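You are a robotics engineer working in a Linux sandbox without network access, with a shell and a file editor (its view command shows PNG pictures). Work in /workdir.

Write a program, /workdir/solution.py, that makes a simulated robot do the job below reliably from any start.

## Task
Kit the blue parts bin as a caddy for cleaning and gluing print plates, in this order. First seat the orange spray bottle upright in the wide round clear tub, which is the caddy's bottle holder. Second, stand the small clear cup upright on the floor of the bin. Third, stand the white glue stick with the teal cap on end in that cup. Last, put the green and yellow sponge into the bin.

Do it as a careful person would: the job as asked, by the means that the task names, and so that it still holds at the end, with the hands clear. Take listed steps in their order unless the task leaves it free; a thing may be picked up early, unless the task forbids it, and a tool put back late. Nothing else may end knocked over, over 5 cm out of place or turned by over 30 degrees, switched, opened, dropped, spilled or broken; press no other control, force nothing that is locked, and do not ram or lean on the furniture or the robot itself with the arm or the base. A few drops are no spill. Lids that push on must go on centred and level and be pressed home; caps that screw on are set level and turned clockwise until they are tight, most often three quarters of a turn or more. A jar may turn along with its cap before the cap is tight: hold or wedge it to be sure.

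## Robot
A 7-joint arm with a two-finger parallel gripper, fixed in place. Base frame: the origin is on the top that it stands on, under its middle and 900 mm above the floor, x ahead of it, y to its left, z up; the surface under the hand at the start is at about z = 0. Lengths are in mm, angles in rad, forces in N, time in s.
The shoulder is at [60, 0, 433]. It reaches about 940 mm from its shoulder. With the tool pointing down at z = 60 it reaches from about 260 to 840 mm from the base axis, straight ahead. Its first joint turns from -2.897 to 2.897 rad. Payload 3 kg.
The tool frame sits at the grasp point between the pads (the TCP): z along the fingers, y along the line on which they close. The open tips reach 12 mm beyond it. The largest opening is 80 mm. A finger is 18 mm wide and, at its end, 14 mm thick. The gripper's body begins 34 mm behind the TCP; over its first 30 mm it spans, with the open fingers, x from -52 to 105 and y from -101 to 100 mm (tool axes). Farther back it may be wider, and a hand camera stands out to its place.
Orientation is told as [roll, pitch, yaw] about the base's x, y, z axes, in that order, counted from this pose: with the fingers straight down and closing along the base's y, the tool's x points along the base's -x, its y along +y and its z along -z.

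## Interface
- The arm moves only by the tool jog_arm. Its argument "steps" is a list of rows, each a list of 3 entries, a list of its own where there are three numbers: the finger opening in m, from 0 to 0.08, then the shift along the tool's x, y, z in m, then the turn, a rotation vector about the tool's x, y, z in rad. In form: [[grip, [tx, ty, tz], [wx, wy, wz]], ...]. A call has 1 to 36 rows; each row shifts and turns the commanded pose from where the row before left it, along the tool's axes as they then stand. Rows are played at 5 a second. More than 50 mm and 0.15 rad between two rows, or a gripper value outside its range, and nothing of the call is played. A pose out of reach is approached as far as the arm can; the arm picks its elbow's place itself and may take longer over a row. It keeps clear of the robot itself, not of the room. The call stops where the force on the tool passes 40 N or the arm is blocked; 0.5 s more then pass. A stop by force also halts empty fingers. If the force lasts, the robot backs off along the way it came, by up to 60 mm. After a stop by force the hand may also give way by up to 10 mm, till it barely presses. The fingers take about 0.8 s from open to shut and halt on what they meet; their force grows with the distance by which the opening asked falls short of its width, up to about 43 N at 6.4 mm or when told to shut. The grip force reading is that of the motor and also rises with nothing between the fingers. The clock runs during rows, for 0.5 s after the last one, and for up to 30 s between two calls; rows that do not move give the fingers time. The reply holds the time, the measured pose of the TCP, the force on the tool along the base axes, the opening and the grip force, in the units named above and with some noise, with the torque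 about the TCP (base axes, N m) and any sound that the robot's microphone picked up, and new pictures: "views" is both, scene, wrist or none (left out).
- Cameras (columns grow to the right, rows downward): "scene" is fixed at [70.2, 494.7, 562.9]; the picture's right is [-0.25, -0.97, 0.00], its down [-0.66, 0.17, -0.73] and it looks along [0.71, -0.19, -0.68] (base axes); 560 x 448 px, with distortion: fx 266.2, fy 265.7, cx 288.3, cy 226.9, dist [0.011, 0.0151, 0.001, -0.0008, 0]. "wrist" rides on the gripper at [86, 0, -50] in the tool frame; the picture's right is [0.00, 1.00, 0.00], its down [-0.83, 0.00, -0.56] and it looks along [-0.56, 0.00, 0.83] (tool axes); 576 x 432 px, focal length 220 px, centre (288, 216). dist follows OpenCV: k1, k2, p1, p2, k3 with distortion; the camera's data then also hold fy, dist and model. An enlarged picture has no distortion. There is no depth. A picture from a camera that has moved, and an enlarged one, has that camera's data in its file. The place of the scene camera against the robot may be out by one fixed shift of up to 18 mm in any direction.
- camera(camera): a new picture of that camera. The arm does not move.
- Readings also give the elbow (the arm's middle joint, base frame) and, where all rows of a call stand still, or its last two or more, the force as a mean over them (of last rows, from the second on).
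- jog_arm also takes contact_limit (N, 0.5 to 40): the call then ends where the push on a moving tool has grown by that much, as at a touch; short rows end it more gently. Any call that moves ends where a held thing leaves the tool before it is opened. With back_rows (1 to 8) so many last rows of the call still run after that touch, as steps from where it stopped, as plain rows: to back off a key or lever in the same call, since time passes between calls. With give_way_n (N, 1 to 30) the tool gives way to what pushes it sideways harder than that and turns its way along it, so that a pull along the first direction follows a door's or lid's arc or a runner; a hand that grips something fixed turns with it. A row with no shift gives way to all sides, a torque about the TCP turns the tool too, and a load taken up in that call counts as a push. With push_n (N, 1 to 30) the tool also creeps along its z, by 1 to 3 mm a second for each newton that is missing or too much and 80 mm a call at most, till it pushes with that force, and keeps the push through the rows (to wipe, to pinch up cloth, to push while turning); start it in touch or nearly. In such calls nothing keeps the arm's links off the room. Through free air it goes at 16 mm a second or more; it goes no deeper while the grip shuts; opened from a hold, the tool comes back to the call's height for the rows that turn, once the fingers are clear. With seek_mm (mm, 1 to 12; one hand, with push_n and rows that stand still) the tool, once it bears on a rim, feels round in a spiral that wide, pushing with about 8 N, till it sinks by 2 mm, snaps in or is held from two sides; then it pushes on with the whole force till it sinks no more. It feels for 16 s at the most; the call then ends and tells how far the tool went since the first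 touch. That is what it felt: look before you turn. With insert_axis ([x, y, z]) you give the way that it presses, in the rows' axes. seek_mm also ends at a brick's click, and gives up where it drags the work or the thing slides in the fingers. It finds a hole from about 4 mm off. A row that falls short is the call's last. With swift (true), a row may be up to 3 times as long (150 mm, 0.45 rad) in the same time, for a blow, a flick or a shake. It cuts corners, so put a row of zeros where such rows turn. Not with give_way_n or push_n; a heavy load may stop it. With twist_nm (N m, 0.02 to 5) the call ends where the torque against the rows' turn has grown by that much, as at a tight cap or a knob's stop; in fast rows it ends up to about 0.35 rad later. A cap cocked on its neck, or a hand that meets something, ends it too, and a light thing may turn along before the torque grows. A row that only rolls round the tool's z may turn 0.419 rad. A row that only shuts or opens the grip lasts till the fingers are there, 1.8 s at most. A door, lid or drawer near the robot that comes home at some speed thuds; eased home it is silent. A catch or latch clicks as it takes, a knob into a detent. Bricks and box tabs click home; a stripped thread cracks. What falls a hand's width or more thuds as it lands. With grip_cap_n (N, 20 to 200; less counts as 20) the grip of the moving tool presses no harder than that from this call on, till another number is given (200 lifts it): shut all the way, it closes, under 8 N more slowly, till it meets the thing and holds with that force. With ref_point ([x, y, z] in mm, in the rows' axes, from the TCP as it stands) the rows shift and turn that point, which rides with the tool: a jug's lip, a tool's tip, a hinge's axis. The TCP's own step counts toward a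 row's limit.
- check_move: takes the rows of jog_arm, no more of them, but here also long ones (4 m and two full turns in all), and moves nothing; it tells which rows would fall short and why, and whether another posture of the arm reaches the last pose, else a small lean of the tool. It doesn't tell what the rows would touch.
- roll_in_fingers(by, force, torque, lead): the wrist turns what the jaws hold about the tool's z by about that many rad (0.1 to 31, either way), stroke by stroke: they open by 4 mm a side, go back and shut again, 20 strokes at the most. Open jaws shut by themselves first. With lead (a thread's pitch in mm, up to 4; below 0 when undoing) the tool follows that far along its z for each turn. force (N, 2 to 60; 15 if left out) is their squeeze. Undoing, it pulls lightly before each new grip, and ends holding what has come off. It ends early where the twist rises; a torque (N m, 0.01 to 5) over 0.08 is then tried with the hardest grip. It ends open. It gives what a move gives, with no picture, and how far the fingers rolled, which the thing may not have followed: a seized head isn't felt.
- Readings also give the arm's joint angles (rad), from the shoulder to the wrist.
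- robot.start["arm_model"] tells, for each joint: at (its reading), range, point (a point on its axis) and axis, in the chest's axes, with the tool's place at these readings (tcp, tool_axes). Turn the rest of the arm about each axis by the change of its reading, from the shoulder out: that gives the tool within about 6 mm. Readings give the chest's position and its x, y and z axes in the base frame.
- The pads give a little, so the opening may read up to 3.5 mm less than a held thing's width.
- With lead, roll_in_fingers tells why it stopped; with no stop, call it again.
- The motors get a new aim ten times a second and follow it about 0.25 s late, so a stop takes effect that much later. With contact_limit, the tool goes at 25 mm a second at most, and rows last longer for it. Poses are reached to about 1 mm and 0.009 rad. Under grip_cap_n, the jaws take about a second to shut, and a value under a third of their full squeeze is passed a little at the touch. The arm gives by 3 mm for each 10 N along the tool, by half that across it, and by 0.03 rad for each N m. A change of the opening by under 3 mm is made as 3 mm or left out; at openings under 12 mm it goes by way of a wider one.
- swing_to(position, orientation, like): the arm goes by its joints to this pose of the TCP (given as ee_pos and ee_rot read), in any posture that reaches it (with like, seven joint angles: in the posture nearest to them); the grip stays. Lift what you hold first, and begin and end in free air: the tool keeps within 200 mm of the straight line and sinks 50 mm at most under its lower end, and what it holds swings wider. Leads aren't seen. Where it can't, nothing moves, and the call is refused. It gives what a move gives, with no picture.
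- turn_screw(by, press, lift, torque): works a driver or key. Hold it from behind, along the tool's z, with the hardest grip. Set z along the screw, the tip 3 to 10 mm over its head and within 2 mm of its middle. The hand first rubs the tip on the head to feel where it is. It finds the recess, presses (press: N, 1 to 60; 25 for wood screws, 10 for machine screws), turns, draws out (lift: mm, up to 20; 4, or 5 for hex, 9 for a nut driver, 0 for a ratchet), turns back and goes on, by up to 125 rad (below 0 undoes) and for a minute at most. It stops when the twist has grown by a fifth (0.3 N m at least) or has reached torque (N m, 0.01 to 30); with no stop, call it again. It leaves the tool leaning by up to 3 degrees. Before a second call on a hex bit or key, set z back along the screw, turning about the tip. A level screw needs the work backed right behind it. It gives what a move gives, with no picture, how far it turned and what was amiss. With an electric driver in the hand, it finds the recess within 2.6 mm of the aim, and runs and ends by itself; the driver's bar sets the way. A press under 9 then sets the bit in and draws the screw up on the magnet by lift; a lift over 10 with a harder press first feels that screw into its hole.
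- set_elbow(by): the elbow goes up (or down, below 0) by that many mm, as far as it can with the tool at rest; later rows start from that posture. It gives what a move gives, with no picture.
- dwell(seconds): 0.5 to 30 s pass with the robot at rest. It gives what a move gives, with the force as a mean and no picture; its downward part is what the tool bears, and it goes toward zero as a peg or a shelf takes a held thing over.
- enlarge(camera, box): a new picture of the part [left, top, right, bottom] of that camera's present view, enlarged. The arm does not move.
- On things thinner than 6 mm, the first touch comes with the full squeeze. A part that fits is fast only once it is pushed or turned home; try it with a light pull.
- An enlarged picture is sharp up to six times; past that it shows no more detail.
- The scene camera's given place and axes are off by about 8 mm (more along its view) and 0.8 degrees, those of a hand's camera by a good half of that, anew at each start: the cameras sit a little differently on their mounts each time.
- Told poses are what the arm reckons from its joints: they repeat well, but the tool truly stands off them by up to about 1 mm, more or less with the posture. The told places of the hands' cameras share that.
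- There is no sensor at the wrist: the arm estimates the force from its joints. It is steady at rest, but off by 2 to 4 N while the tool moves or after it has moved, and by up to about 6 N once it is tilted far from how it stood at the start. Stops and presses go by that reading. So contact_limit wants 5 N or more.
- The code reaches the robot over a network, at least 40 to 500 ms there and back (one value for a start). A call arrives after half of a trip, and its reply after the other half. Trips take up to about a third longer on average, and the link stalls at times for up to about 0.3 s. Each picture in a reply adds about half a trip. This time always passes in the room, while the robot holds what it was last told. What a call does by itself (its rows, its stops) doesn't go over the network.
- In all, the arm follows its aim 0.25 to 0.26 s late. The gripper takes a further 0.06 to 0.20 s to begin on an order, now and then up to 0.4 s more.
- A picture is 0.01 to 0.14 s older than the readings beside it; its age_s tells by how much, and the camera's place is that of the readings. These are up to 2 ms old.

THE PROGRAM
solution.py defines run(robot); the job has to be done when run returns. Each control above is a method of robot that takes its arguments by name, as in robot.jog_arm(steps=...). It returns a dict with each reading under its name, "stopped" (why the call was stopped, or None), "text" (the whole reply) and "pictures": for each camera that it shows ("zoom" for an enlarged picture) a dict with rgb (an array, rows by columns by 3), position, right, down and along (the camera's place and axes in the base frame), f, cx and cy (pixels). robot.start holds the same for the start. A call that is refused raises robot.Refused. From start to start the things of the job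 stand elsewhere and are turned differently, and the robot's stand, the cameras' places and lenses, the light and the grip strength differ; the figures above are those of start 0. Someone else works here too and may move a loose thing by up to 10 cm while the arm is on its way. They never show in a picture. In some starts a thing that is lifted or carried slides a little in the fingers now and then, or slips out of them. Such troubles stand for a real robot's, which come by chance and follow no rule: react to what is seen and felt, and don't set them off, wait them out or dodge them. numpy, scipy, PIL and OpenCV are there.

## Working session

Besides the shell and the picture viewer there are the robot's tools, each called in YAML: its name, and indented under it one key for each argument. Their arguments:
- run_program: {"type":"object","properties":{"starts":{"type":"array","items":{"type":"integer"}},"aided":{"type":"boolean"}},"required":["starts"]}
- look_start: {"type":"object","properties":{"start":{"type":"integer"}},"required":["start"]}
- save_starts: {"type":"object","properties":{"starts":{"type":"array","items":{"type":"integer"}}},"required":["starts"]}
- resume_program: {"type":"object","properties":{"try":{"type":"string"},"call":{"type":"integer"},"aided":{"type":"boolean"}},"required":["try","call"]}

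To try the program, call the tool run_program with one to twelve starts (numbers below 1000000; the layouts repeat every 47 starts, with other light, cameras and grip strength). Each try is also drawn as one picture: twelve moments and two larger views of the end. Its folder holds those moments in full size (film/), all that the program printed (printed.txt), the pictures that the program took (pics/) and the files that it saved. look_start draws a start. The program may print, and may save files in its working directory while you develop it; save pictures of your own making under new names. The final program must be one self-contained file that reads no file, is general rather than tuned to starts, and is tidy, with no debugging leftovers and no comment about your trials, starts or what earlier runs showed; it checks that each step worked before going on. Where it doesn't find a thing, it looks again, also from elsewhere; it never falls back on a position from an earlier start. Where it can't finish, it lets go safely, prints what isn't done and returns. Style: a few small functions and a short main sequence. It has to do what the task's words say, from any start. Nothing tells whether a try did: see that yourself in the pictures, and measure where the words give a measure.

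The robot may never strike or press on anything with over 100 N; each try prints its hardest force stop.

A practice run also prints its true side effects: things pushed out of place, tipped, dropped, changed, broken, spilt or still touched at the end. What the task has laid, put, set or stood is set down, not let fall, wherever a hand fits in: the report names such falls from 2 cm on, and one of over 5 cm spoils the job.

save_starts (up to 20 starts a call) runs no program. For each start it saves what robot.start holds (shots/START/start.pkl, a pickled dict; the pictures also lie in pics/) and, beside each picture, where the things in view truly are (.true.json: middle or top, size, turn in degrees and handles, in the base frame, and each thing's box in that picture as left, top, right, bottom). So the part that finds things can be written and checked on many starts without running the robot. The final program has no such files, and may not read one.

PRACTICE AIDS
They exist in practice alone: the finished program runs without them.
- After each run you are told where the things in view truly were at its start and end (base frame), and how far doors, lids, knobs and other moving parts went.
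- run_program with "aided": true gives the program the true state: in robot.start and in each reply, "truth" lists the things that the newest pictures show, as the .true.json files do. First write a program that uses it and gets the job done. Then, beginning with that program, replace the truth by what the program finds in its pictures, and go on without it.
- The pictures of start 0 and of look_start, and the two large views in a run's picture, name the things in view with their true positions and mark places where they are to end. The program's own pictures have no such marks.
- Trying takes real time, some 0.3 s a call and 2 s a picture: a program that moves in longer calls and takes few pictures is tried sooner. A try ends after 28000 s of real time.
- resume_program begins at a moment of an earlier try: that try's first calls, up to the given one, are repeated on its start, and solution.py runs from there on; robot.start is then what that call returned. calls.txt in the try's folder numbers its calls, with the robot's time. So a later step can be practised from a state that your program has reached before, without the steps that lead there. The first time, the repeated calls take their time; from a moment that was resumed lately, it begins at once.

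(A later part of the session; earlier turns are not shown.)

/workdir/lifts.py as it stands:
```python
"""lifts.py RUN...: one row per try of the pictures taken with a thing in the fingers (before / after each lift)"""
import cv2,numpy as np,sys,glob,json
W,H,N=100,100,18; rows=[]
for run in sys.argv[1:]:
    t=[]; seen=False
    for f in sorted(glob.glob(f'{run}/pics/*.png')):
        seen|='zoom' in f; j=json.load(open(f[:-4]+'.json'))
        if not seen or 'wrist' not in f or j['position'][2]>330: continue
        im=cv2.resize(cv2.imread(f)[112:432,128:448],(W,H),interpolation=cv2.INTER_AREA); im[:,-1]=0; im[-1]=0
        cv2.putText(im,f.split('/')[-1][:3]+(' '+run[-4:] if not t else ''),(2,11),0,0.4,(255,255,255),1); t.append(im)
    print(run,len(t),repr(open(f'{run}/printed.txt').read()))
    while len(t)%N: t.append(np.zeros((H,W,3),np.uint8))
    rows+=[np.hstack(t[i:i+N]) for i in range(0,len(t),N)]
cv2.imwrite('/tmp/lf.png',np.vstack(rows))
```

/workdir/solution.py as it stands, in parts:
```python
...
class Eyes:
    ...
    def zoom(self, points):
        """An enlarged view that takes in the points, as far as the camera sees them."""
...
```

View /tmp/lf.png

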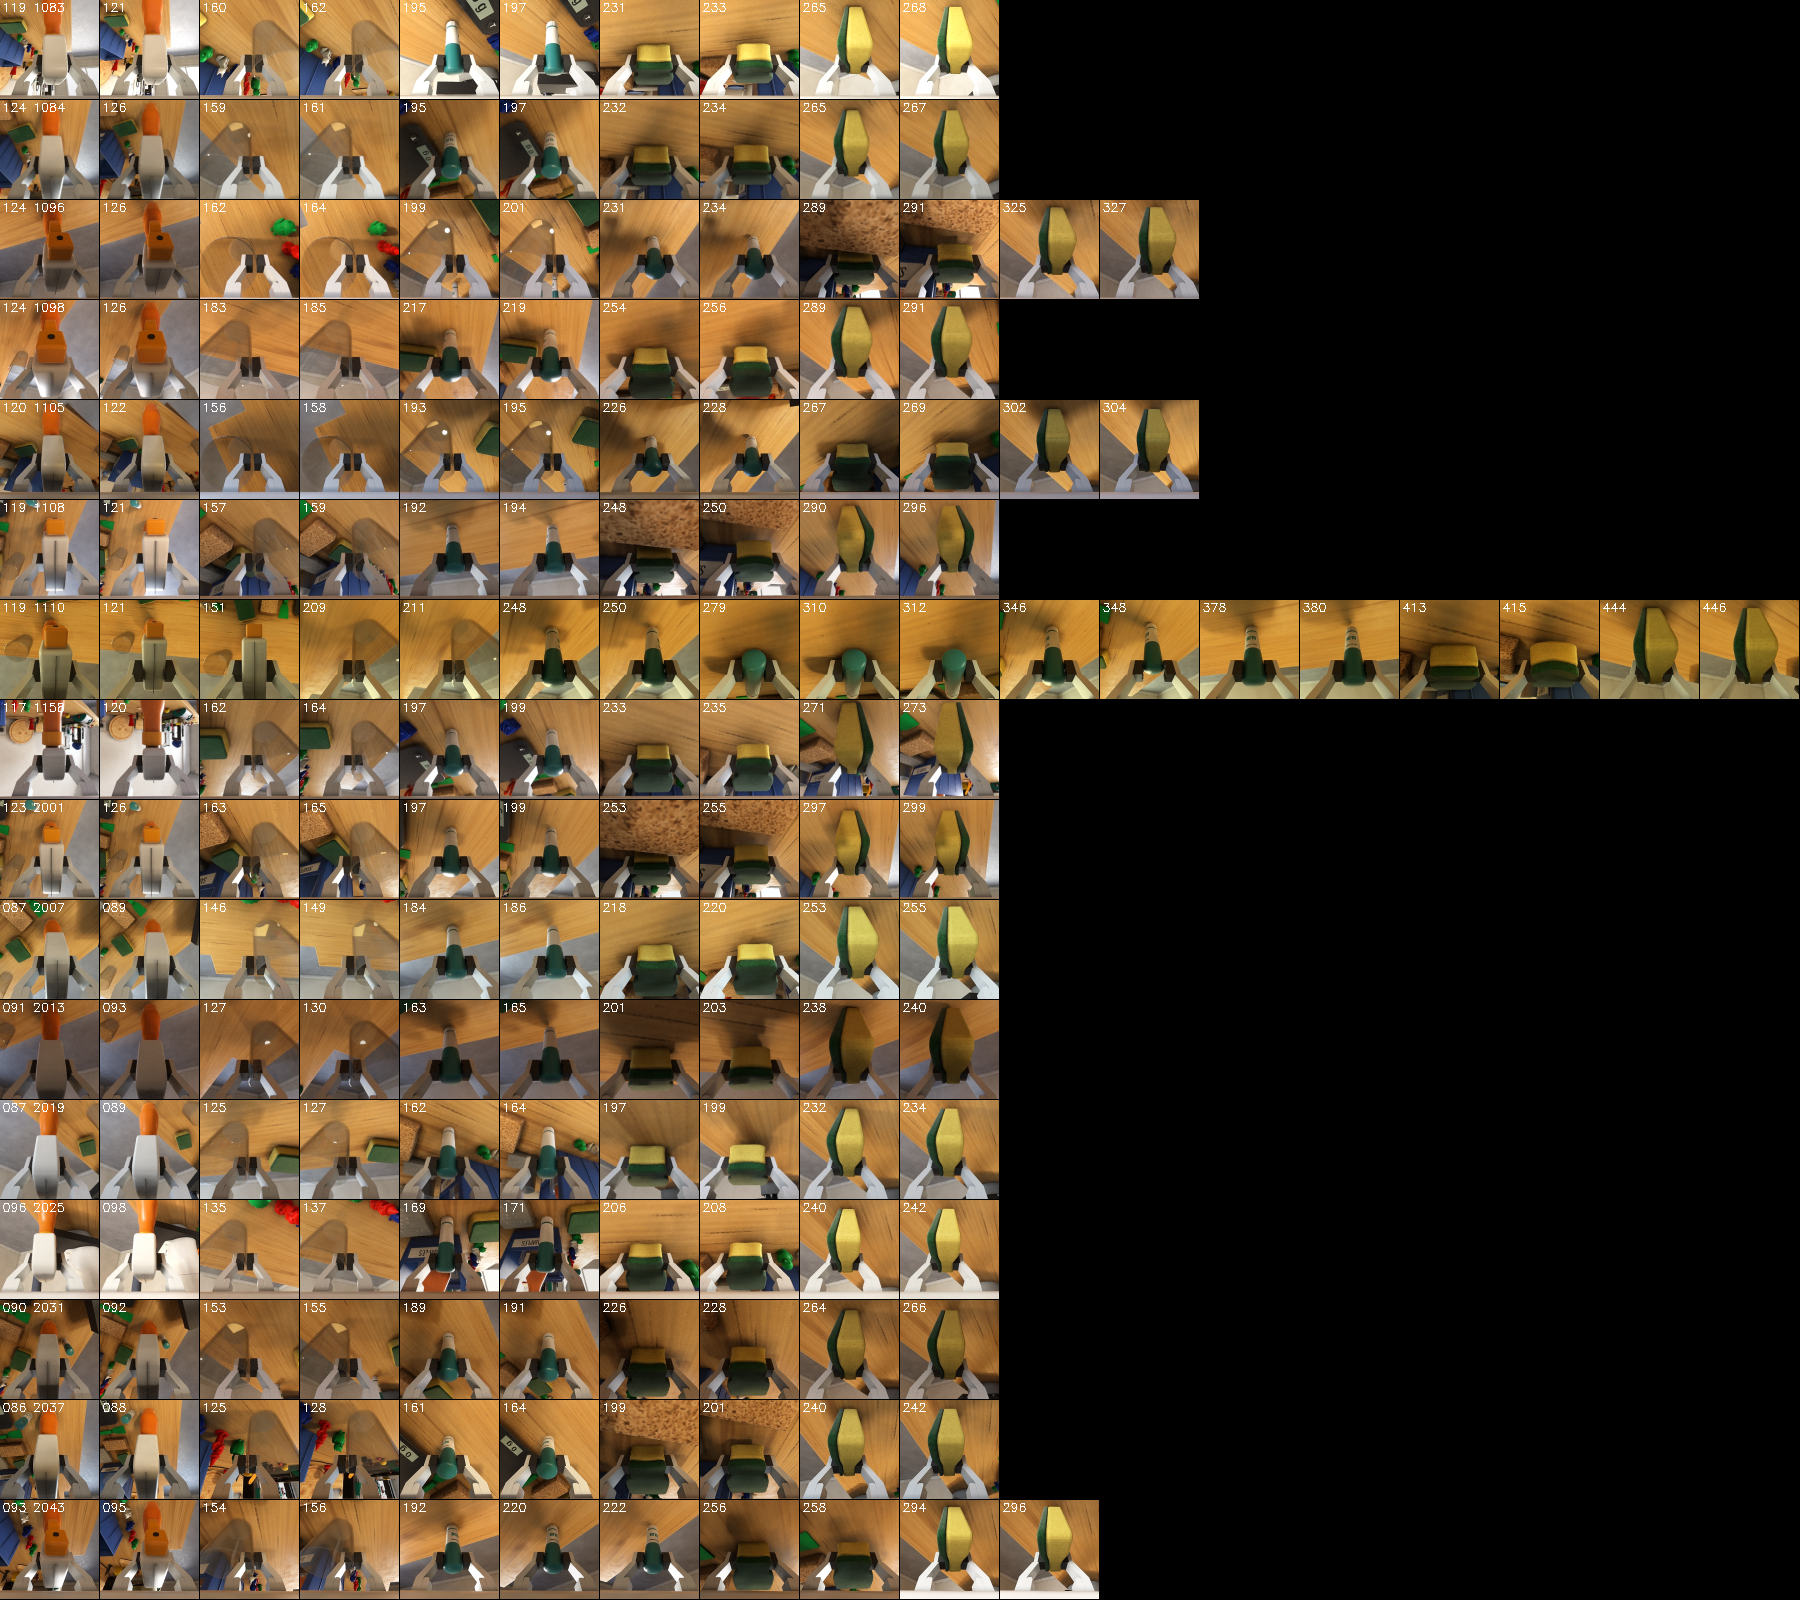

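```bash
cd /workdir && python lifts.py runs/061_* && python - <<'EOF'
import cv2,numpy as np,glob
t=[]
for r in sorted(glob.glob('/workdir/runs/059_*')+glob.glob('/workdir/runs/06[01]_*')):
    f=sorted(glob.glob(r+'/pics/*zoom.png'))[-1]; im=cv2.imread(f); s=min(278/im.shape[1],218/im.shape[0]); im=cv2.resize(im,None,fx=s,fy=s,interpolation=cv2.INTER_AREA)
    o=np.zeros((220,280,3),np.uint8); o[:im.shape[0],:im.shape[1]]=im; cv2.putText(o,r[-4:],(4,16),0,0.6,(255,255,255),2); t.append(o)
cv2.imwrite('/tmp/ends.png',np.vstack([np.hstack(t[i:i+6]) for i in range(0,24,6)]))
EOF
for r in runs/059_* runs/06[01]_*; do cmp -s $r/solution.py solution.py || echo differs $r; done
```

```text
runs/061_start3001 10 ''
runs/061_start3002 10 ''
runs/061_start3003 12 ''
runs/061_start3004 12 ''
runs/061_start3005 10 ''
runs/061_start3007 13 ''
runs/061_start3008 10 ''
runs/061_start3009 10 ''
```

View /tmp/lf.png

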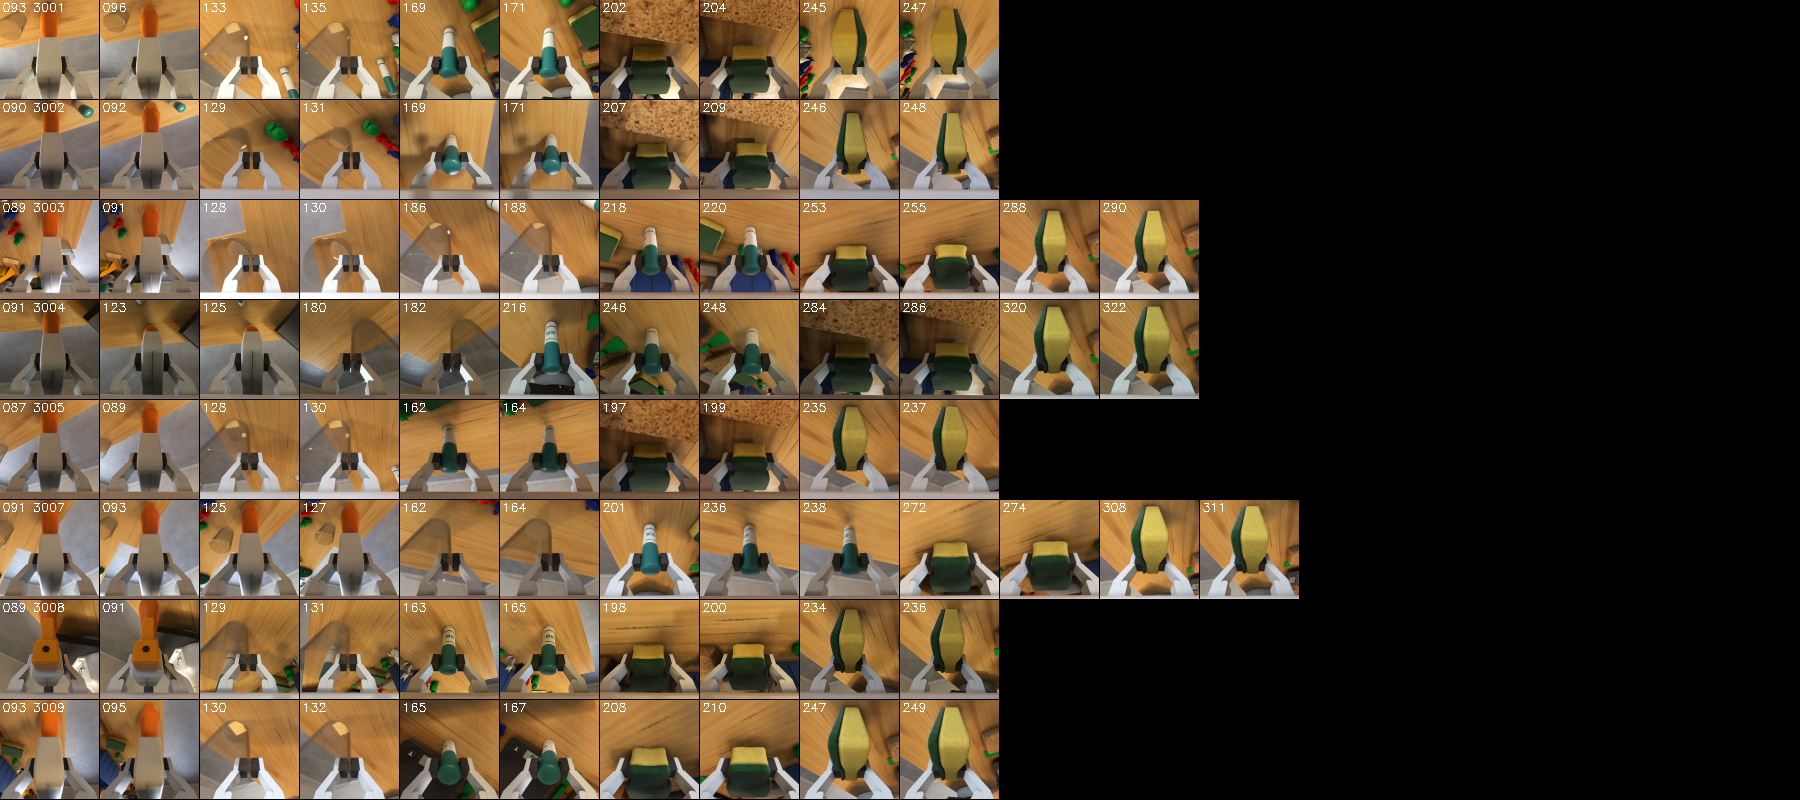

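View /tmp/ends.png

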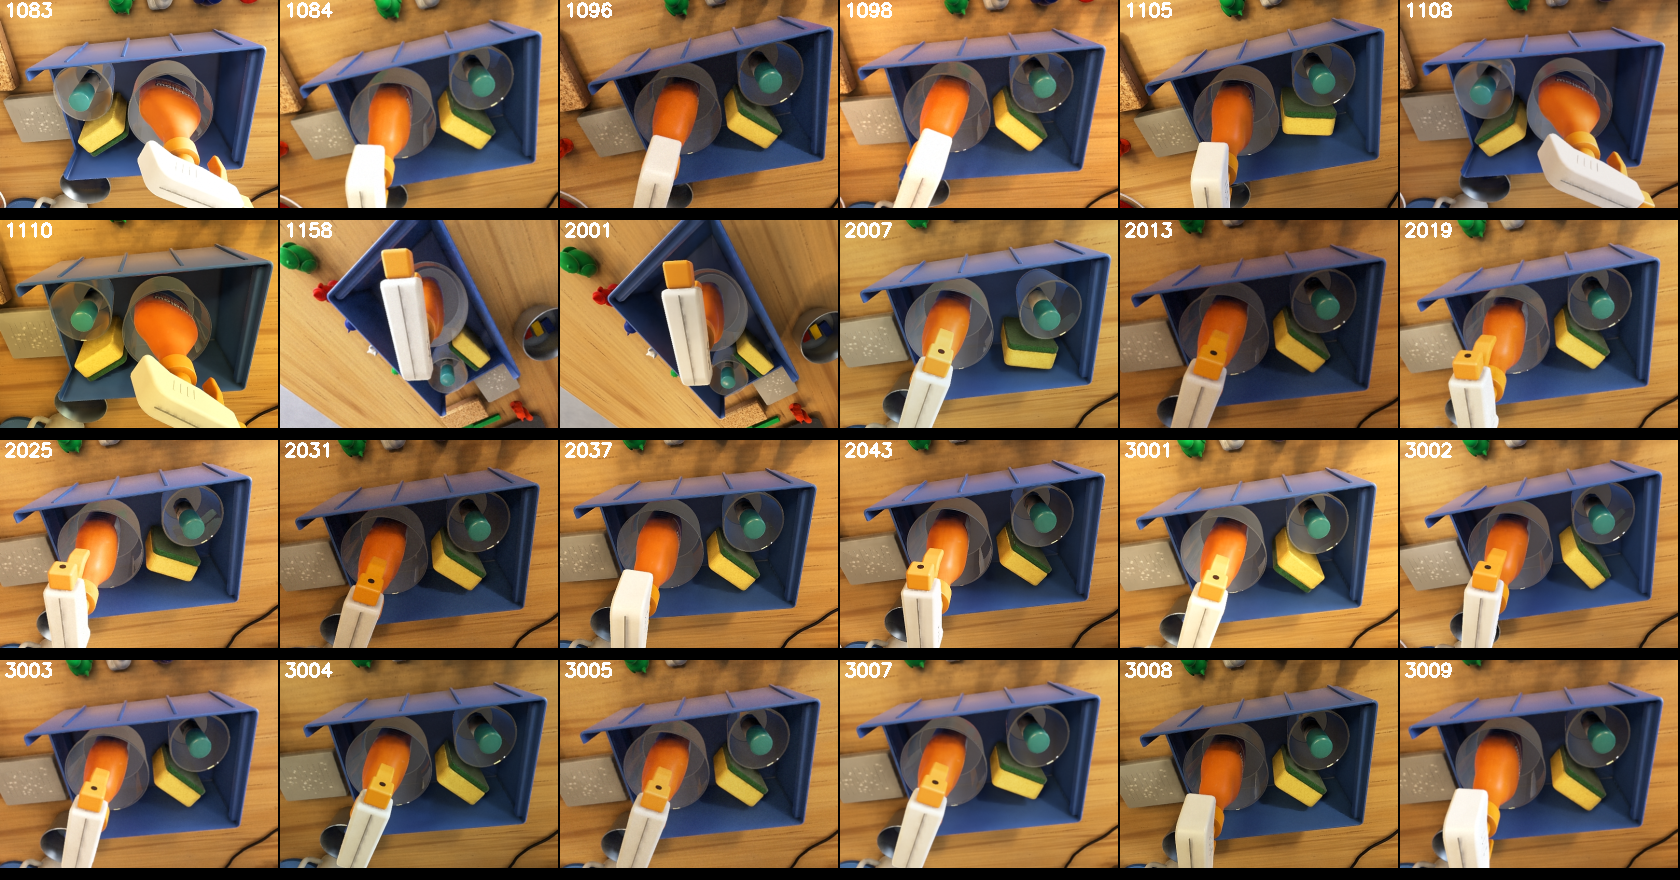

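```bash
cd /workdir && grep -nE 'log\(|print\(|open\(|pickle|truth|Spy|report\(|keep\(|import ' solution.py; grep -niE '#.*(start [0-9]|trial|run [0-9]|earlier run|debug|todo)' solution.py; python -c "import solution; print('ok')"; sed -n '/^def run/,$p' solution.py
```

```text
6:from dataclasses import dataclass, field
8:import cv2
9:import numpy as np
10:from scipy.ndimage import map_coordinates, maximum_filter1d
11:from scipy.spatial.transform import Rotation
479:# log(red / green), log(blue / green); the last two only keep other things out of the rest
488:    logs = np.log(cv2.GaussianBlur(np.float32(rgb), (0, 0), 0.6) + 4)
1150:        print("Stopped:", why)
1153:            print("Not done:", step.words)
ok
def run(robot):
    arm = Arm(robot)
    eyes = Eyes(arm)
    finished = []
    try:
        eyes.survey()
        if bin_is_far(eyes.places):
            draw_bin_nearer(arm, eyes)
        for step in STEPS:
            carry_out(arm, eyes, step)
            finished.append(step)
    except (Stuck, robot.Refused) as why:
        if arm.grip:
            lower_load(arm, arm.tool[2, 3])
            let_go(arm, arm.grip.parting)
        print("Stopped:", why)
    for step in STEPS:
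        if step not in finished or not step.done(eyes.places):
            print("Not done:", step.words)
```

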